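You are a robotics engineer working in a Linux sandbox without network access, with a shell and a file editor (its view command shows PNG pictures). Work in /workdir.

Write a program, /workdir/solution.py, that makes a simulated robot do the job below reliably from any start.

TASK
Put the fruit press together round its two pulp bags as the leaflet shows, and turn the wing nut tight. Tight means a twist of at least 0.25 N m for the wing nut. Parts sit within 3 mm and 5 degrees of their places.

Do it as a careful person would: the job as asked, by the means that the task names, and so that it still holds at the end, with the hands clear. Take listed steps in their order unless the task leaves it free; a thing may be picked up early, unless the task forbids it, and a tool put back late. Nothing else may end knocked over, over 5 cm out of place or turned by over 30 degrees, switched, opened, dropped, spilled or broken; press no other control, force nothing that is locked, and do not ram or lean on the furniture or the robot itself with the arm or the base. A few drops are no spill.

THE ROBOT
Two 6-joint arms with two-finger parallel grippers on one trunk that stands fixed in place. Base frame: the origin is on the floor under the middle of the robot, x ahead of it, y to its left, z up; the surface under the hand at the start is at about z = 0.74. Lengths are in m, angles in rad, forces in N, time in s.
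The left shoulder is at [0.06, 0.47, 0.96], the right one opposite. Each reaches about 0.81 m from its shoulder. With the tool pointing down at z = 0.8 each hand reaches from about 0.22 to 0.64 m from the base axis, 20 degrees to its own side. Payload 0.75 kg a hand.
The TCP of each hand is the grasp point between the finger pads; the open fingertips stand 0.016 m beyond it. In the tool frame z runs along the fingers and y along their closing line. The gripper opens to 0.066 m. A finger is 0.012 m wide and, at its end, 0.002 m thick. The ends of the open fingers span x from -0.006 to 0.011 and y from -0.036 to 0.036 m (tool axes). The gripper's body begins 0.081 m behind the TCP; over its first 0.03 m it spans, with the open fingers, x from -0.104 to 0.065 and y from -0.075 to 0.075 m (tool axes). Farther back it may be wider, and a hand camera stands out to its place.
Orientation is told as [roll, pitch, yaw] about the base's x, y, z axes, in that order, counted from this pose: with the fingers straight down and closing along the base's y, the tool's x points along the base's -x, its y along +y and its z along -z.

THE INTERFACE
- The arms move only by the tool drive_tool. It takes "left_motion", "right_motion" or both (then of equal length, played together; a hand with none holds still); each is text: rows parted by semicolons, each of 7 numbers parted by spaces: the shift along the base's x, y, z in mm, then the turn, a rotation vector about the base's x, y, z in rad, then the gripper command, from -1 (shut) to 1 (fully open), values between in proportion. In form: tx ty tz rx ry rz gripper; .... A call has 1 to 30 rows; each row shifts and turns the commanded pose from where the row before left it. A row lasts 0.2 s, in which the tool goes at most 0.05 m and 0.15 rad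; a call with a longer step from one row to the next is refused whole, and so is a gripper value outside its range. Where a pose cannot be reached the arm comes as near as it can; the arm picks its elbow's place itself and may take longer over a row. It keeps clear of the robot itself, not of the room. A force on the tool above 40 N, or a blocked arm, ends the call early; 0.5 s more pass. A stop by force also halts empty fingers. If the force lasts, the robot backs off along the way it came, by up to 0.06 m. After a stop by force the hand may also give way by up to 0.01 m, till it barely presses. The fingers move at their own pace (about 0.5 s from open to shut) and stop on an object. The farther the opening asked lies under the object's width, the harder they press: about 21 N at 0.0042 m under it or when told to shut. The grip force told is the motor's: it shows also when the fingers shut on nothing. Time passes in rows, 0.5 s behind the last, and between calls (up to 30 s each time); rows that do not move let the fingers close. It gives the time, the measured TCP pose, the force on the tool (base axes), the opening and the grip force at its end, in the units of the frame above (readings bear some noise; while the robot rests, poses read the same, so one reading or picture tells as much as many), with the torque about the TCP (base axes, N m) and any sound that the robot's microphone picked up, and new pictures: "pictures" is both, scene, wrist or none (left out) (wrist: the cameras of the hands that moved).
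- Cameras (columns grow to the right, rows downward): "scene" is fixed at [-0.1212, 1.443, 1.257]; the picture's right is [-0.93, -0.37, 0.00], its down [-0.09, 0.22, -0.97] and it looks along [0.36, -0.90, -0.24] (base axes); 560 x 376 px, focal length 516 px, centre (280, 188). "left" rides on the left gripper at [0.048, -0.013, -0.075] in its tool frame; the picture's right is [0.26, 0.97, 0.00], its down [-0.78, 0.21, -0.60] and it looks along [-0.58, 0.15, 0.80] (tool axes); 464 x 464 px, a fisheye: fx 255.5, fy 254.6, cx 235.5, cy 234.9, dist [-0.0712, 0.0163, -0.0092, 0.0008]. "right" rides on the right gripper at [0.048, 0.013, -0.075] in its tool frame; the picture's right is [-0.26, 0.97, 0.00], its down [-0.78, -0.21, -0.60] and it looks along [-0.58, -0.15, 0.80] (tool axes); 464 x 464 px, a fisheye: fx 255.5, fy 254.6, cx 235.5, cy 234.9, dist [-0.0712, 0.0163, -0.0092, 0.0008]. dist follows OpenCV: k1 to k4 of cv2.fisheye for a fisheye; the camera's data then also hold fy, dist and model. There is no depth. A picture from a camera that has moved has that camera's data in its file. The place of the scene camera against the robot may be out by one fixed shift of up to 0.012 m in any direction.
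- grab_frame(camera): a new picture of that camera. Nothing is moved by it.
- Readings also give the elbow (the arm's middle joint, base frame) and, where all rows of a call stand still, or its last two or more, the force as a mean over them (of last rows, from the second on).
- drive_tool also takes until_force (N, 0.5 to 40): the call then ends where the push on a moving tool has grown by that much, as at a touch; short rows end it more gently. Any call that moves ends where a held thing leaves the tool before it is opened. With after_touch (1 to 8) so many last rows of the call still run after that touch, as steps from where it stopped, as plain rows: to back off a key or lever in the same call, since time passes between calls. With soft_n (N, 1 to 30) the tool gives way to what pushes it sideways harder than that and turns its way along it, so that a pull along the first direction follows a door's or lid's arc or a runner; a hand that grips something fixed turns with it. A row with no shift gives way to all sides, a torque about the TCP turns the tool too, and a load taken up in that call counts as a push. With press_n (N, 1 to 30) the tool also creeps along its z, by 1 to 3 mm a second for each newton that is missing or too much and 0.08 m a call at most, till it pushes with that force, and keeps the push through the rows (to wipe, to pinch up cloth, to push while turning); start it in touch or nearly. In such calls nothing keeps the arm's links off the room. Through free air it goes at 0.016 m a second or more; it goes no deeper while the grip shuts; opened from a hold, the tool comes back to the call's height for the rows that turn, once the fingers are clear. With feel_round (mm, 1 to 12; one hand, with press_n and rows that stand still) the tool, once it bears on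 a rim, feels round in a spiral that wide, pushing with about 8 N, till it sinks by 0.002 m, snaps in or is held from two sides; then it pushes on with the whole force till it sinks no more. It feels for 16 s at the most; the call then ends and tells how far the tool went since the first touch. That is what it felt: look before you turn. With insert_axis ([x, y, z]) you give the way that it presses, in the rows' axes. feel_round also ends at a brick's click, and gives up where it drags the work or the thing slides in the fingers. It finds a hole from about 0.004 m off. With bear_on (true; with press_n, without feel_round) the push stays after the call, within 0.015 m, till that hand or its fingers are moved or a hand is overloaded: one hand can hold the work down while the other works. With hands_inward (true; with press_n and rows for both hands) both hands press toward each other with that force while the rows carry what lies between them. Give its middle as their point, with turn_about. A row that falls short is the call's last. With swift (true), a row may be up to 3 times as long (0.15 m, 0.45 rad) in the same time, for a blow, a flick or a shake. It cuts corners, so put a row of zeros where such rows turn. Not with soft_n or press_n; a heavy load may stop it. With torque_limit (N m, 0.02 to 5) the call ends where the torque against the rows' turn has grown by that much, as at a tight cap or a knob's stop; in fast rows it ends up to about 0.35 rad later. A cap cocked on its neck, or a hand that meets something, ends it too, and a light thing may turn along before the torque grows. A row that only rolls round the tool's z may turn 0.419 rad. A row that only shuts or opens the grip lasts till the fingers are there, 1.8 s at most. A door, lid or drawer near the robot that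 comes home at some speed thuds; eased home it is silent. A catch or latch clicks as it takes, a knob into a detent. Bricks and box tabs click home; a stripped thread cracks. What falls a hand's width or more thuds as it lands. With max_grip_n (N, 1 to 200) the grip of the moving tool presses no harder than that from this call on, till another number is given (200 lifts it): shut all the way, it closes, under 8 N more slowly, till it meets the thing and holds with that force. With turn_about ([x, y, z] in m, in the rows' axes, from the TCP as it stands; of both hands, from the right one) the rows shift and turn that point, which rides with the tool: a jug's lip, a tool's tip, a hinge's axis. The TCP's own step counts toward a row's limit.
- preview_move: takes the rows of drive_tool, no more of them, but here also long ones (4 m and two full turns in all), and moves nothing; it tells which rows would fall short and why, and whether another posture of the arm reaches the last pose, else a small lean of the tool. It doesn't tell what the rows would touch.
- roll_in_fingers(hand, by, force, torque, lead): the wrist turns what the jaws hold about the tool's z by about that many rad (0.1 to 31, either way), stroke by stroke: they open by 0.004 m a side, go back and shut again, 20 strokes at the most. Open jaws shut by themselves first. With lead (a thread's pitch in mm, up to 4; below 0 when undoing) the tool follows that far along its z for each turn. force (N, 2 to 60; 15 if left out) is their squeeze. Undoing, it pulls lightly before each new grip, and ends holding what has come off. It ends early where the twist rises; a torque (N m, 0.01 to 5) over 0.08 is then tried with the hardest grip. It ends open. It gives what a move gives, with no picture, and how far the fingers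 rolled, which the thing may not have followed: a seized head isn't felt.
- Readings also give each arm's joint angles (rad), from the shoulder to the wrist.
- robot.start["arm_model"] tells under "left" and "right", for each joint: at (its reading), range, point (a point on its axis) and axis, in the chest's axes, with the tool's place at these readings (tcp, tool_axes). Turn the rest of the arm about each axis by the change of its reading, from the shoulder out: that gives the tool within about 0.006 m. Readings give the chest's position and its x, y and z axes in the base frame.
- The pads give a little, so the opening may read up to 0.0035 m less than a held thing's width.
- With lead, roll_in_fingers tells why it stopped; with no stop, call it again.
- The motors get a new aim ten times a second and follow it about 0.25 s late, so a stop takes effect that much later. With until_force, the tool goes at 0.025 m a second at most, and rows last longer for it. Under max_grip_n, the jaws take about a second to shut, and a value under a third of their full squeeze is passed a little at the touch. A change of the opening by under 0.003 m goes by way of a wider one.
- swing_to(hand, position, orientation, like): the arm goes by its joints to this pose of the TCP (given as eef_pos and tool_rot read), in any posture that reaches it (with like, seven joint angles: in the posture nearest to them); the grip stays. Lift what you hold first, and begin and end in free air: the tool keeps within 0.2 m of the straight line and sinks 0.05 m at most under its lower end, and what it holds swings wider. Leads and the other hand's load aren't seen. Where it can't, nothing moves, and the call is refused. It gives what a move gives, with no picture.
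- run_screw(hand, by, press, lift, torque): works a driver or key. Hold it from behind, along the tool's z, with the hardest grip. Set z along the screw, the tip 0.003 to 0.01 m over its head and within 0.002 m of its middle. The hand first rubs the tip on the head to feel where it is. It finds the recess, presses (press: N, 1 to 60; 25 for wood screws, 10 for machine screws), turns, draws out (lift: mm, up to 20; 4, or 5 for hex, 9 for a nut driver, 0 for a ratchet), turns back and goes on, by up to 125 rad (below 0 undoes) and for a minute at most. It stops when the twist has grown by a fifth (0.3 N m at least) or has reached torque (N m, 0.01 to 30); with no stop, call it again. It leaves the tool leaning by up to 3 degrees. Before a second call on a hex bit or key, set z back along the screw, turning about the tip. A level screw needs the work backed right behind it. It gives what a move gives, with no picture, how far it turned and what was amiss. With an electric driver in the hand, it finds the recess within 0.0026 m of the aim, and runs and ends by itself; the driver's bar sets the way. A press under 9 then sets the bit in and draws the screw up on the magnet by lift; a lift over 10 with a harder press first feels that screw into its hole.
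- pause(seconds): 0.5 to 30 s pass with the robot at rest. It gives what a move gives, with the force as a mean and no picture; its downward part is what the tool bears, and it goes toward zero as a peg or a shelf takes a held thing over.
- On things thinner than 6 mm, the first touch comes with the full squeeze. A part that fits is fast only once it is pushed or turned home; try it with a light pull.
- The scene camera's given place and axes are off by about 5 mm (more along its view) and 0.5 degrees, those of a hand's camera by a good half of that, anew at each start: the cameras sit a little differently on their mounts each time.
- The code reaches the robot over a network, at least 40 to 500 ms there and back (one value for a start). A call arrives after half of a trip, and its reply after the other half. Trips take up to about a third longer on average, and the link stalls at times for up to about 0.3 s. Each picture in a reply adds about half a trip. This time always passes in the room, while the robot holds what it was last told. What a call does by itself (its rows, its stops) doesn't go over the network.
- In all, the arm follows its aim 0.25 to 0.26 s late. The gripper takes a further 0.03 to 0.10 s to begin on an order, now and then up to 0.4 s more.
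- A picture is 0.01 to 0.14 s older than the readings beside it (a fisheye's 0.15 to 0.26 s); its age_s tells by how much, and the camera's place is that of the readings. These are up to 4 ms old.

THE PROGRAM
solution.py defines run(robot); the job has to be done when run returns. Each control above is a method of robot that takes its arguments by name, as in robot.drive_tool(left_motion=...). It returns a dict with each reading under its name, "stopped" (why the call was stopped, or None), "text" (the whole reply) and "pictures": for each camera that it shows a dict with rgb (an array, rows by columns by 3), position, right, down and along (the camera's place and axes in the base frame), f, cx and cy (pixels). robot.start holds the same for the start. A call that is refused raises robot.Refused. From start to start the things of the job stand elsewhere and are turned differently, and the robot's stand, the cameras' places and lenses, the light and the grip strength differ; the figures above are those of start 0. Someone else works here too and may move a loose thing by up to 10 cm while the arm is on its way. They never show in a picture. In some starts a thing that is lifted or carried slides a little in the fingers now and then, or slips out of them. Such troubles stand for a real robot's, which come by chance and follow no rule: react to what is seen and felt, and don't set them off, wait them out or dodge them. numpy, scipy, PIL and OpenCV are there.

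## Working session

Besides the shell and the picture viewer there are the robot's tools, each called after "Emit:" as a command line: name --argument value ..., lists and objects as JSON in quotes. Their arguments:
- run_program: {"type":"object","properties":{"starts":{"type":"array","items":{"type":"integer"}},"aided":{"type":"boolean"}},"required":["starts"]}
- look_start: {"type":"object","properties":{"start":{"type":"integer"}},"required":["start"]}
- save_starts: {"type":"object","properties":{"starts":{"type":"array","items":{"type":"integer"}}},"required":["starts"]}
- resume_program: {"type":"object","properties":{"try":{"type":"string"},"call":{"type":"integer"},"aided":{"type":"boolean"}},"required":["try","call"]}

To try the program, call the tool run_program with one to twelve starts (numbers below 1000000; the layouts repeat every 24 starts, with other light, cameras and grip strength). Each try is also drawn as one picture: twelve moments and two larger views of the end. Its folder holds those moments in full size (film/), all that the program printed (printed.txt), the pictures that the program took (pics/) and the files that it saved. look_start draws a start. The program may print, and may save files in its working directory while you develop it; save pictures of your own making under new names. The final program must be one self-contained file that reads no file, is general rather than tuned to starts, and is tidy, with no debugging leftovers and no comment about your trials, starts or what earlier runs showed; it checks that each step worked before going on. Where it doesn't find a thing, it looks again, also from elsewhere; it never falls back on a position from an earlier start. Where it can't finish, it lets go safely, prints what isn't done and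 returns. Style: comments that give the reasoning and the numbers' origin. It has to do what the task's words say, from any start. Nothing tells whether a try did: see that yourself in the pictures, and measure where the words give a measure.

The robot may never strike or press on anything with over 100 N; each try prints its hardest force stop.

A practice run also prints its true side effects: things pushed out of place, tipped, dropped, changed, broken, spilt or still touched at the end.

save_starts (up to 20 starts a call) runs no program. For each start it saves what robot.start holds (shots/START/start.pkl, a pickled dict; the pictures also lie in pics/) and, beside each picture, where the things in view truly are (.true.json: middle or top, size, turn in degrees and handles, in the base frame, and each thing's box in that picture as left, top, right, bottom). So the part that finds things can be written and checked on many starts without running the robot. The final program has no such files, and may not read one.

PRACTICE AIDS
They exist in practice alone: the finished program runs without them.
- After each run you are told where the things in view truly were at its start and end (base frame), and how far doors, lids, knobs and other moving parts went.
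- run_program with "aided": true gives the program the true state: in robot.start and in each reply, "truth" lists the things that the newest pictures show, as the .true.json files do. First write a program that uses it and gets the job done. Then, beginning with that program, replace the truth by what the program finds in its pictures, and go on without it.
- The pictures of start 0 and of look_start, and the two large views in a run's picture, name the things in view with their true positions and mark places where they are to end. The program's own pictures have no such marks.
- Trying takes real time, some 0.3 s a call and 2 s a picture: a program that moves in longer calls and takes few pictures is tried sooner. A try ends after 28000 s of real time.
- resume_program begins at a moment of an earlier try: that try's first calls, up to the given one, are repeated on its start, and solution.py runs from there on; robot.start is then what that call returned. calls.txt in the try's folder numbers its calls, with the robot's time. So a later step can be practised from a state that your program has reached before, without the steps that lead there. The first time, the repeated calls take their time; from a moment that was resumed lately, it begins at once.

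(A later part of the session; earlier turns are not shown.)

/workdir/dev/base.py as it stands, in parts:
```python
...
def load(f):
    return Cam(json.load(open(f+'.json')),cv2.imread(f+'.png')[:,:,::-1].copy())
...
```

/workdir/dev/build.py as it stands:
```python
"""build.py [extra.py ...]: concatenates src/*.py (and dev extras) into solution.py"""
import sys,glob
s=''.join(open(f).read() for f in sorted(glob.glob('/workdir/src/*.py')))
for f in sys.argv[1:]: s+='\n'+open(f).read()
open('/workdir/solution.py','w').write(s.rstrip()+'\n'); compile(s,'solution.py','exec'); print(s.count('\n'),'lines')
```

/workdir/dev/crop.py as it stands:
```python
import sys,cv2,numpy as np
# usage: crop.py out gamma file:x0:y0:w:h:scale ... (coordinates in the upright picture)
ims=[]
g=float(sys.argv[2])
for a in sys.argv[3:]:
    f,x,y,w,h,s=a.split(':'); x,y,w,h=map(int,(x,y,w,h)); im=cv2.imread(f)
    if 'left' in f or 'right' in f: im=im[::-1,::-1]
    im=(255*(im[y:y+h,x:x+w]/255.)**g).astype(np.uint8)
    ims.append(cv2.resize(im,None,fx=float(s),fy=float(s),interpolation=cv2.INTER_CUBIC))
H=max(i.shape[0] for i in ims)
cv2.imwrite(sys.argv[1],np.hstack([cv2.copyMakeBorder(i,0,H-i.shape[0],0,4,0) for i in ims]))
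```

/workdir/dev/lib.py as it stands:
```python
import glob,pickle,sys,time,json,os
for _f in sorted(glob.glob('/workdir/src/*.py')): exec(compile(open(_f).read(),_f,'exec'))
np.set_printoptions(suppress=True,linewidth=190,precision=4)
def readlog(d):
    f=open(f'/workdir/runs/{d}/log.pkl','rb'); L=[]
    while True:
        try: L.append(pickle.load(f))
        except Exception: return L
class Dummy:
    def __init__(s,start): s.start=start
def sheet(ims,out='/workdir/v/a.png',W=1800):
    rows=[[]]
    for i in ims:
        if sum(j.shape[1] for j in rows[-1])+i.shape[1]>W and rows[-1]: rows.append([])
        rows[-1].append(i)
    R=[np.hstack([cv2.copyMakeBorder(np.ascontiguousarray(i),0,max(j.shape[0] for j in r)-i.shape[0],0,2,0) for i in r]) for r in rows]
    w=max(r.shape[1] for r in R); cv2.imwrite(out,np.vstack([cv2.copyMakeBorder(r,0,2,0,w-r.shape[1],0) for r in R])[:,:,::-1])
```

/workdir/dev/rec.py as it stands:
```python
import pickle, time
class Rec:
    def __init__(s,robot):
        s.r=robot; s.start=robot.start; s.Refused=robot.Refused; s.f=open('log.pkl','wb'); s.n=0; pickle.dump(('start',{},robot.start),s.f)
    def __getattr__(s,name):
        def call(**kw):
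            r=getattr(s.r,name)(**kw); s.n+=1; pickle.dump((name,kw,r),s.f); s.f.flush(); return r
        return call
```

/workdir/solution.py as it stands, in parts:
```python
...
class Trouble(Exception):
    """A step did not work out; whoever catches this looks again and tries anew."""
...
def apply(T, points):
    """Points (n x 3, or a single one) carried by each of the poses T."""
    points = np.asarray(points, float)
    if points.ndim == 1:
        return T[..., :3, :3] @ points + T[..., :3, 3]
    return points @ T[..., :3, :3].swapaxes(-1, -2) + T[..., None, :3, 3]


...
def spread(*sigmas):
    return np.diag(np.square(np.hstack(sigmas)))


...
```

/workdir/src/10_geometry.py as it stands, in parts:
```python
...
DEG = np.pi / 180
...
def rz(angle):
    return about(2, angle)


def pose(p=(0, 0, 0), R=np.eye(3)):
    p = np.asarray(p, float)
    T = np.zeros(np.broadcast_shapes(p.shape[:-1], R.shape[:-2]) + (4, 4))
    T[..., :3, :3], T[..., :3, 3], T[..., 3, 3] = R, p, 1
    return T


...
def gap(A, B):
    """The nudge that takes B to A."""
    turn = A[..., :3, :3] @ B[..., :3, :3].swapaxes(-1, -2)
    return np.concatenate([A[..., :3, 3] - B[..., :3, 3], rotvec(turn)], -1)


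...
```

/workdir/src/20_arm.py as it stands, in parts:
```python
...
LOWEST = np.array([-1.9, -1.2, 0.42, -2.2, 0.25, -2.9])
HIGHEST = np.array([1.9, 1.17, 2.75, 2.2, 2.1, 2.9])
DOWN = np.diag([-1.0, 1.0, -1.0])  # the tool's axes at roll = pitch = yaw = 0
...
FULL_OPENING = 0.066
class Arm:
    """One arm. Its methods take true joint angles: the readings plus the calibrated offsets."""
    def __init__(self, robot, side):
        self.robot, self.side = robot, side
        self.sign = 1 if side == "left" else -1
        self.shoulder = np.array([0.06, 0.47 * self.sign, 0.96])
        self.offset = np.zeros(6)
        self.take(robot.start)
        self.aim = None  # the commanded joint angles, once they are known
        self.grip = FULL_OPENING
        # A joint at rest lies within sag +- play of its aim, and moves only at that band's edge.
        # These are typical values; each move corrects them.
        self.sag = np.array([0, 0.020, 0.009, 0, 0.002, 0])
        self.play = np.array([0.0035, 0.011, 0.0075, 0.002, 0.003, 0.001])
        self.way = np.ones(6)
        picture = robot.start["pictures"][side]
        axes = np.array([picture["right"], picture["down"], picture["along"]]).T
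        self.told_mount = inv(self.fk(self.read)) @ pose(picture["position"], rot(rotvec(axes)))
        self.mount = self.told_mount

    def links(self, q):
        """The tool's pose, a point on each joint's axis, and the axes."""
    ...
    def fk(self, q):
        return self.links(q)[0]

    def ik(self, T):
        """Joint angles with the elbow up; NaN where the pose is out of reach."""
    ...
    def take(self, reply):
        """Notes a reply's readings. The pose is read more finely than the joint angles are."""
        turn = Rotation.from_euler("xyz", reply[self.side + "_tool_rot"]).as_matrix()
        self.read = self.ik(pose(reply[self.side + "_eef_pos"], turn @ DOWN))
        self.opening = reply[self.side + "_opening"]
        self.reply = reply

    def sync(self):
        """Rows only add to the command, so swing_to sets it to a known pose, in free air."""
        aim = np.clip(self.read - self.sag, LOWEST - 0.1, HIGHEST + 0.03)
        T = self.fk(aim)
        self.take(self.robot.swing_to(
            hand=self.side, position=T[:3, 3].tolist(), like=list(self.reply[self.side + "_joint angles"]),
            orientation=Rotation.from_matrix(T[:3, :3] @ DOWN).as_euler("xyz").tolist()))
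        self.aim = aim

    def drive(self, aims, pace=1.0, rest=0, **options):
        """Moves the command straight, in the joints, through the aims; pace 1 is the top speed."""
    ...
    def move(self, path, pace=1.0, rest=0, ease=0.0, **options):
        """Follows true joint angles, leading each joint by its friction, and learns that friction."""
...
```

View /workdir/v/a.png

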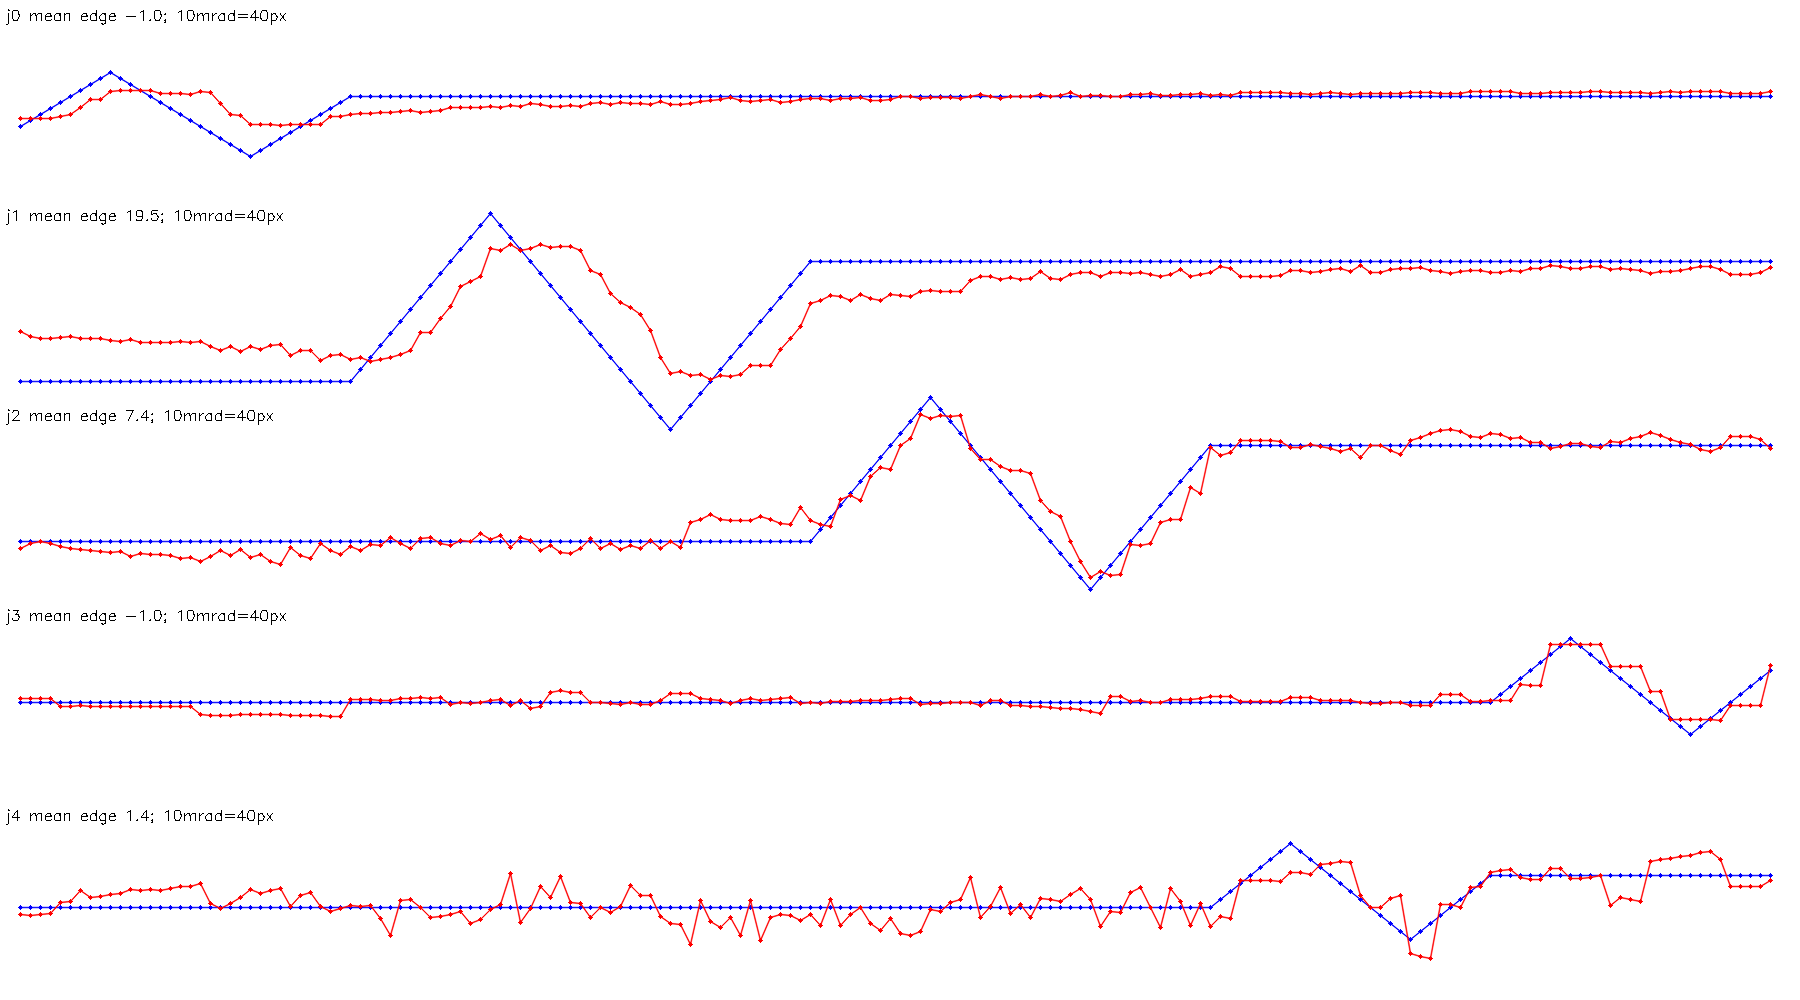

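```bash
cd /workdir; cat > dev/t.py <<'E'
exec(open('/workdir/dev/lib.py').read())
D=pickle.load(open('runs/009_start2/D.pkl','rb')); A=np.array([d[1] for d in D]); R=np.array([d[2] for d in D])
L=readlog('009_start2'); a=Arm(Dummy(L[0][2]),'right'); a.take(L[-1][2]); q0=a.read-R[-1]
Ta,Tr=a.fk(q0+A),a.fk(q0+R); Z=rz(q0[0])
im=np.full((1100,1800,3),255,np.uint8)
ga,gr=gap(Ta,Ta[0]),gap(Tr,Ta[0]); ga=np.c_[ga[:,:3]@Z,ga[:,3:]@Z/4]*1000; gr=np.c_[gr[:,:3]@Z,gr[:,3:]@Z/4]*1000
for k,j in enumerate((0,1,2,4)):
    y0=130+k*260; m=(gr[:,j]-ga[:,j]).mean(); s=15 if j<2 else 7
    for V,c in((ga[:,j]+m,(0,0,255)),(gr[:,j],(255,0,0))):
        P=np.c_[np.arange(len(V))*10+20,y0-(V-gr[:,j].mean())*s].astype(np.int32); cv2.polylines(im,[P],False,c,1,cv2.LINE_AA)
        for p in P: cv2.circle(im,tuple(map(int,p)),2,c,-1)
    cv2.putText(im,'%s mean %.1f; 1mm(4mrad)=%dpx'%('rad tan z x pitch'.split()[j],m,s),(5,y0-100),0,.5,(0,0,0))
cv2.imwrite('v/a.png',im[:,:,::-1])
E
python dev/t.py
```

```text
(no output)
```

View /workdir/v/a.png

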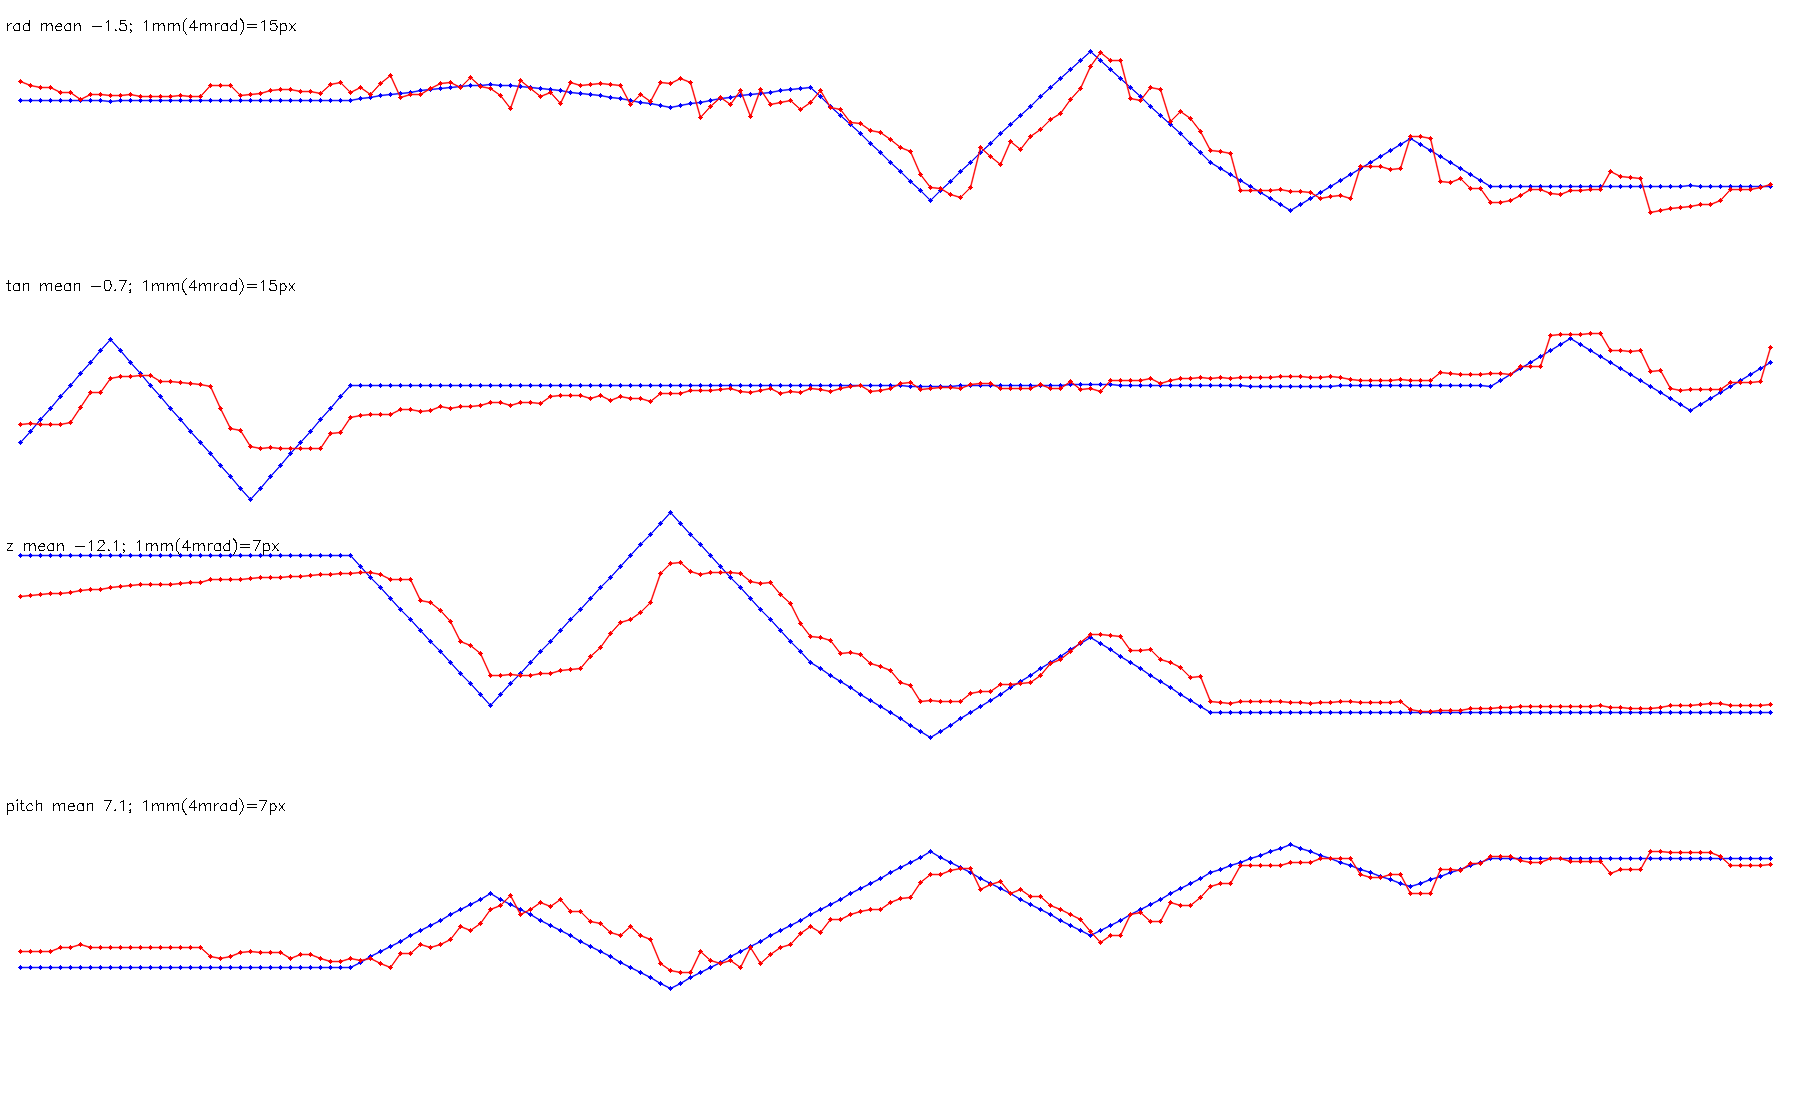

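```bash
cd /workdir; cat > dev/x1.py <<'E'
def run(robot):
    np.set_printoptions(suppress=True,linewidth=200)
    robot=Rec(robot); D=[]
    a=Arm(robot,'right'); a.sync()
    T=pose((.36,-.06,.98),rz(50*DEG)@DOWN); q=a.ik(T); a.move([q],rest=3); q0=a.aim.copy()
    E=np.eye(6); k=1
    for j,st,n in((4,.002,6),(3,.002,6)):
        for s in [1]*n+[-1]*(n+4)+[1]*4:
            k=-k; a.drive([a.aim+E[j]*st*s+E[5]*k*.03]); D.append((j,a.aim-q0,a.read-q0))
    for j in (4,3):
        for i in range(8):
            a.drive([a.aim+E[j]*.02*(-1)**i]); D.append((j,a.aim-q0,a.read-q0))
    for rows,rest in ((1,0),(6,0),(1,4)):
        for s in [1]*12+[-1]*12:
            a.drive([a.aim+E[1]*.004*s*(i+1)/rows for i in range(rows)],rest=rest); D.append((j,a.aim-q0,a.read-q0))
    for i in range(10): a.drive([],rest=1); D.append((j,a.aim-q0,a.read-q0))
    pickle.dump(D,open('D.pkl','wb'))
E
python dev/build.py dev/rec.py dev/x1.py
cat > dev/t.py <<'E'
exec(open('/workdir/dev/lib.py').read())
D=pickle.load(open(sorted(glob.glob('runs/*/D.pkl'))[-1],'rb')); A=np.array([d[1] for d in D])*1000; R=np.array([d[2] for d in D])*1000
im=np.full((1000,1600,3),255,np.uint8)
for j in range(5):
    y0=100+j*200; m=(R[:,j]-A[:,j]).mean()
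    for V,c in((A[:,j]+m,(0,0,255)),(R[:,j],(255,0,0))):
        P=np.c_[np.arange(len(V))*11+20,y0-(V-R[:,j].mean())*4].astype(np.int32); cv2.polylines(im,[P],False,c,1,cv2.LINE_AA)
        for p in P: cv2.circle(im,tuple(map(int,p)),2,c,-1)
    cv2.putText(im,'j%d mean edge %.1f; 10mrad=40px'%(j,m),(5,y0-80),0,.5,(0,0,0))
cv2.imwrite('v/a.png',im[:,:,::-1])
E
```

```text
294 lines
```

Emit:
run_program --starts '[2]'

```text
start 2: the program ran to its end; ended at 160 s after 140 calls; force stops 0; side effects: none; picture: runs/010_start2/film.png
truly, at the start (base frame, m): press pan middle [0.45, 0.02, 0.84], turned -90.0 degrees; drain screen middle [0.277, -0.183, 0.761], turned -133.0 degrees; pulp bag middle [0.623, 0.427, 0.78], turned 0.0 degrees; pulp bag middle [0.365, 0.196, 0.79], turned 84.0 degrees; stave middle [0.54, 0.418, 0.805], turned -90.0 degrees; stave middle [0.54, 0.346, 0.805], turned -90.0 degrees; stave middle [0.54, 0.274, 0.805], turned -90.0 degrees; stave middle [0.54, 0.202, 0.805], turned -90.0 degrees; stave middle [0.475, 0.418, 0.805], turned -90.0 degrees; stave middle [0.475, 0.346, 0.805], turned -90.0 degrees; stave middle [0.475, 0.274, 0.805], turned -90.0 degrees; stave middle [0.475, 0.202, 0.805], turned -90.0 degrees; basket hoop middle [0.48, -0.225, 0.77], turned -90.0 degrees; pressing plate middle [0.337, -0.416, 0.774], turned 10.0 degrees; thrust washer middle [0.393, 0.544, 0.743], turned -178.0 degrees; wing nut middle [0.455, 0.484, 0.758], turned -8.0 degrees
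truly, at the end (base frame, m): press pan middle [0.45, 0.02, 0.84], turned -90.0 degrees; drain screen middle [0.277, -0.183, 0.761], turned -133.0 degrees; pulp bag middle [0.623, 0.427, 0.78], turned 0.0 degrees; pulp bag middle [0.365, 0.196, 0.79], turned 84.0 degrees; stave middle [0.54, 0.418, 0.805], turned -90.0 degrees; stave middle [0.54, 0.346, 0.805], turned -90.0 degrees; stave middle [0.54, 0.274, 0.805], turned -90.0 degrees; stave middle [0.54, 0.202, 0.805], turned -90.0 degrees; stave middle [0.475, 0.418, 0.805], turned -90.0 degrees; stave middle [0.475, 0.346, 0.805], turned -90.0 degrees; stave middle [0.475, 0.274, 0.805], turned -90.0 degrees; stave middle [0.475, 0.202, 0.805], turned -90.0 degrees; basket hoop middle [0.48, -0.225, 0.77], turned -90.0 degrees; pressing plate middle [0.337, -0.416, 0.774], turned 10.0 degrees; thrust washer middle [0.393, 0.544, 0.743], turned -178.0 degrees; wing nut middle [0.455, 0.484, 0.758], turned -8.0 degrees
```

```bash
cd /workdir; python dev/t.py
```

```text
(no output)
```

View /workdir/v/a.png

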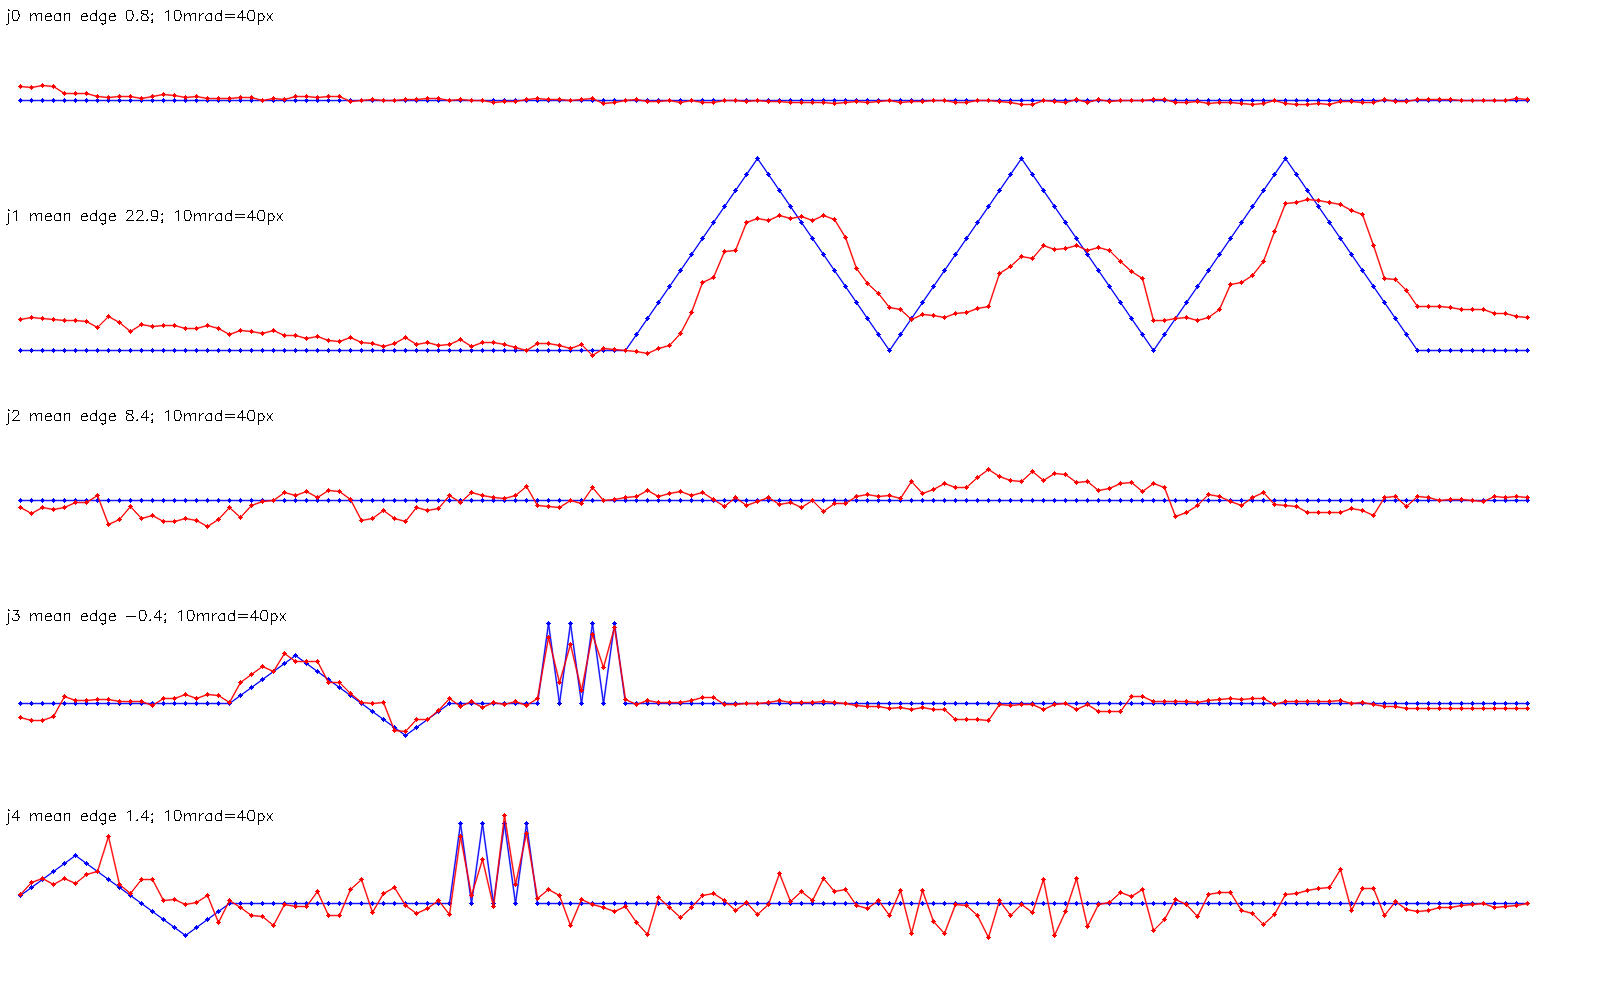

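```bash
cd /workdir
python - <<'E'
import re
s=open('/workdir/src/20_arm.py').read()
a=s.index("        # A joint at rest lies within"); b=s.index("        picture = robot.start")
s=s[:a]+s[b:]
s=s.replace("""        self.aim = None  # the commanded joint angles, once they are known
""","""        self.aim = self.read - self.friction(self.read)[0]  # the commanded joint angles
        self.aim_is_guess = True
        self.plan = self.q  # where the last move was meant to end
""")
a=s.index("    def sync(self):")
s=s[:a]+'''    def friction(self, q):
        """A joint rests within sag +- play of its aim and moves only at the edge of that band.
        Both grow with the arm's reach at the shoulder (measured as reading minus command)."""
        reach = norm((self.fk(q)[:3, 3] - self.shoulder)[:2])
        return (np.array([0, 0.003 + 0.036 * reach, 0.009, 0, 0.002, 0]),
                np.array([0.0035, 0.006 + 0.011 * reach, 0.0075, 0.001, 0.002, 0.001]))

    def sync(self):
        """Rows only add to the command, so swing_to sets it to a known pose, in free air."""
        aim = np.clip(self.read - self.friction(self.read)[0], LOWEST - 0.1, HIGHEST + 0.03)
        T = self.fk(aim)
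        self.take(self.robot.swing_to(
            hand=self.side, position=T[:3, 3].tolist(), like=list(self.reply[self.side + "_joint angles"]),
            orientation=Rotation.from_matrix(T[:3, :3] @ DOWN).as_euler("xyz").tolist()))
        self.aim, self.aim_is_guess, self.plan = aim, False, self.q

    def drive(self, aims, pace=1.0, rest=0, **options):
        """Takes the command through the aims, straight in the joints; pace 1 is the top speed."""
        steps = []
        for aim in aims:
            for count in itertools.count(1):
                T = self.fk(np.linspace(self.aim, aim, count + 1))
                rows = gap(T[1:], T[:-1])
                if (norm(rows[:, :3], axis=1).max() < 0.048 * pace
                        and norm(rows[:, 3:], axis=1).max() < 0.145 * pace
                        and np.abs(aim - self.aim).max() < 0.2 * count):
                    break
            steps.append(rows)
            self.aim = aim
        steps = np.vstack(steps + [np.zeros((rest, 6))]) * [1000, 1000, 1000, 1, 1, 1]
        jaws = 2 * self.grip / FULL_OPENING - 1
        rows = [" ".join("%.6f" % v for v in (*step, jaws)) for step in steps]
        for first in range(0, len(rows), 30):
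            motion = {self.side + "_motion": ";".join(rows[first:first + 30])}
            self.take(self.robot.drive_tool(**motion, **options))
            if self.reply["stopped"] or "out of reach" in self.reply["text"]:
                self.aim = self.read - self.friction(self.read)[0]
                self.aim_is_guess, self.plan = True, self.q
                raise Trouble("the %s arm stopped (%s)" % (self.side, self.reply["stopped"] or "out of reach"))

    def move(self, path, pace=1.0, rest=0, **options):
        """Follows the joint angles in path; each joint that has to move is led by its play."""
        aims = []
        for q in path:
            sag, play = self.friction(q)
            step = q - self.plan
            aims.append(q - self.offset - sag + np.sign(step) * (np.abs(step) > 0.001) * play)
            self.plan = q
        self.drive(aims, pace, rest, **options)

    def miss(self, goal, point):
        """How far a point that rides with the tool, and the tool's axes, are from their goal."""
        return gap(goal @ pose(point), self.tool @ pose(point))

    def trim(self, goal, point):
        """The change of the joints that takes out most of the miss. The wrist does most of it,
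        having the least play; the rest is left because every move ends about 0.8 mm off by chance."""
        tool, centres, axes = self.links(self.q)
        J = np.hstack([np.cross(axes, apply(tool, point) - centres), axes]).T
        freedom = spread(0.002, 0.003, 0.003, 0.008, 0.008, 0.008)
        tolerance = spread(0.0003, 0.0003, 0.0005, 0.01, 0.01, 0.004)
        return 0.7 * freedom @ J.T @ np.linalg.solve(J @ freedom @ J.T + tolerance, self.miss(goal, point))

    def set_grip(self, opening, **options):
        self.grip = min(opening, FULL_OPENING)
        self.drive([], rest=1, **options)


'''
open('/workdir/src/20_arm.py','w').write(s)
E
python - <<'E'
import pickle
for k in 'pan screen plate washer nut hoop bag'.split(): print(k,{a:round(b*1000,1) for a,b in pickle.load(open(f'/workdir/dev/{k}.pkl','rb'))[0].items()})
import json
for t in json.load(open('/workdir/shots/2/pics/000_scene.true.json'))['things']:
    if t['name']!='stave': print(t)
E
python dev/crop.py v/a.png 0.7 runs/005_start2/pics/002_right.png:90:0:200:200:3 runs/005_start2/pics/060_left.png:120:220:220:240:2.5 runs/005_start2/pics/042_left.png:100:200:264:264:2.3
```

```text
pan {'ri': np.float64(105.0), 'rf': np.float64(99.1), 'rb': np.float64(105.6), 'rt': np.float64(5.8), 'zb': np.float64(39.6), 'zr': np.float64(60.7), 'zf': np.float64(42.9), 'rs': np.float64(6.9), 'a0': np.float64(55.2), 'a1': np.float64(58.6), 'a2': np.float64(68.2), 'a3': np.float64(71.4), 'w0': np.float64(20.5), 'w1': np.float64(23.8), 'zs': np.float64(64.3)}
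screen {'t': np.float64(0.0), 'ri': np.float64(7.9), 'ro': np.float64(7.9), 'h': np.float64(19.3)}
plate {'t': np.float64(17.7), 'ri': np.float64(7.9), 'ro': np.float64(19.8), 'h': np.float64(53.0)}
washer {'ri': np.float64(7.9), 'h': np.float64(5.5)}
nut {'ri': np.float64(7.6), 'h': np.float64(26.2)}
hoop {'a0': np.float64(59.5), 'a1': np.float64(72.8), 'h': np.float64(26.2), 't': np.float64(3.0), 'l0': np.float64(64.1), 'l1': np.float64(70.6), 'lw': np.float64(13.1), 'lh': np.float64(44.9)}
bag {'g': np.float64(-0.1), 'ri': np.float64(13.1), 'ro': np.float64(52.1), 'h': 80.0}
{'name': 'press pan', 'centre': [0.45, 0.02, 0.84], 'size': [0.21, 0.241, 0.2], 'yaw': -90.0, 'tilt': 0, 'foot_top_z': [0.74, 0.94], 'box': [222, 87, 316, 176]}
{'name': 'drain screen', 'centre': [0.277, -0.183, 0.761], 'size': [0.105, 0.105, 0.022], 'yaw': -133.0, 'tilt': 0, 'foot_top_z': [0.75, 0.772], 'box': [320, 117, 355, 133]}
{'name': 'pulp bag', 'centre': [0.623, 0.427, 0.78], 'size': [0.103, 0.049, 0.08], 'yaw': 0.0, 'tilt': 0, 'foot_top_z': [0.74, 0.82], 'box': [113, 216, 174, 267]}
{'name': 'pulp bag', 'centre': [0.365, 0.196, 0.79], 'size': [0.103, 0.049, 0.08], 'yaw': 84.0, 'tilt': 0, 'foot_top_z': [0.75, 0.83], 'box': [280, 153, 308, 206]}
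{'name': 'basket hoop', 'centre': [0.48, -0.225, 0.77], 'size': [0.146, 0.146, 0.041], 'yaw': -90.0, 'tilt': 0, 'foot_top_z': [0.75, 0.791], 'box': [247, 96, 296, 123]}
{'name': 'pressing plate', 'centre': [0.337, -0.416, 0.774], 'size': [0.109, 0.109, 0.05], 'yaw': 10.0, 'tilt': 10, 'foot_top_z': [0.738, 0.809], 'box': [305, 81, 337, 100]}
{'name': 'thrust washer', 'centre': [0.393, 0.544, 0.743], 'size': [0.042, 0.042, 0.006], 'yaw': -178.0, 'tilt': 0, 'foot_top_z': [0.74, 0.746], 'box': [241, 311, 268, 335]}
{'name': 'wing nut', 'centre': [0.455, 0.484, 0.758], 'size': [0.089, 0.032, 0.036], 'yaw': -8.0, 'tilt': 0, 'foot_top_z': [0.74, 0.776], 'box': [199, 270, 250, 298]}
```

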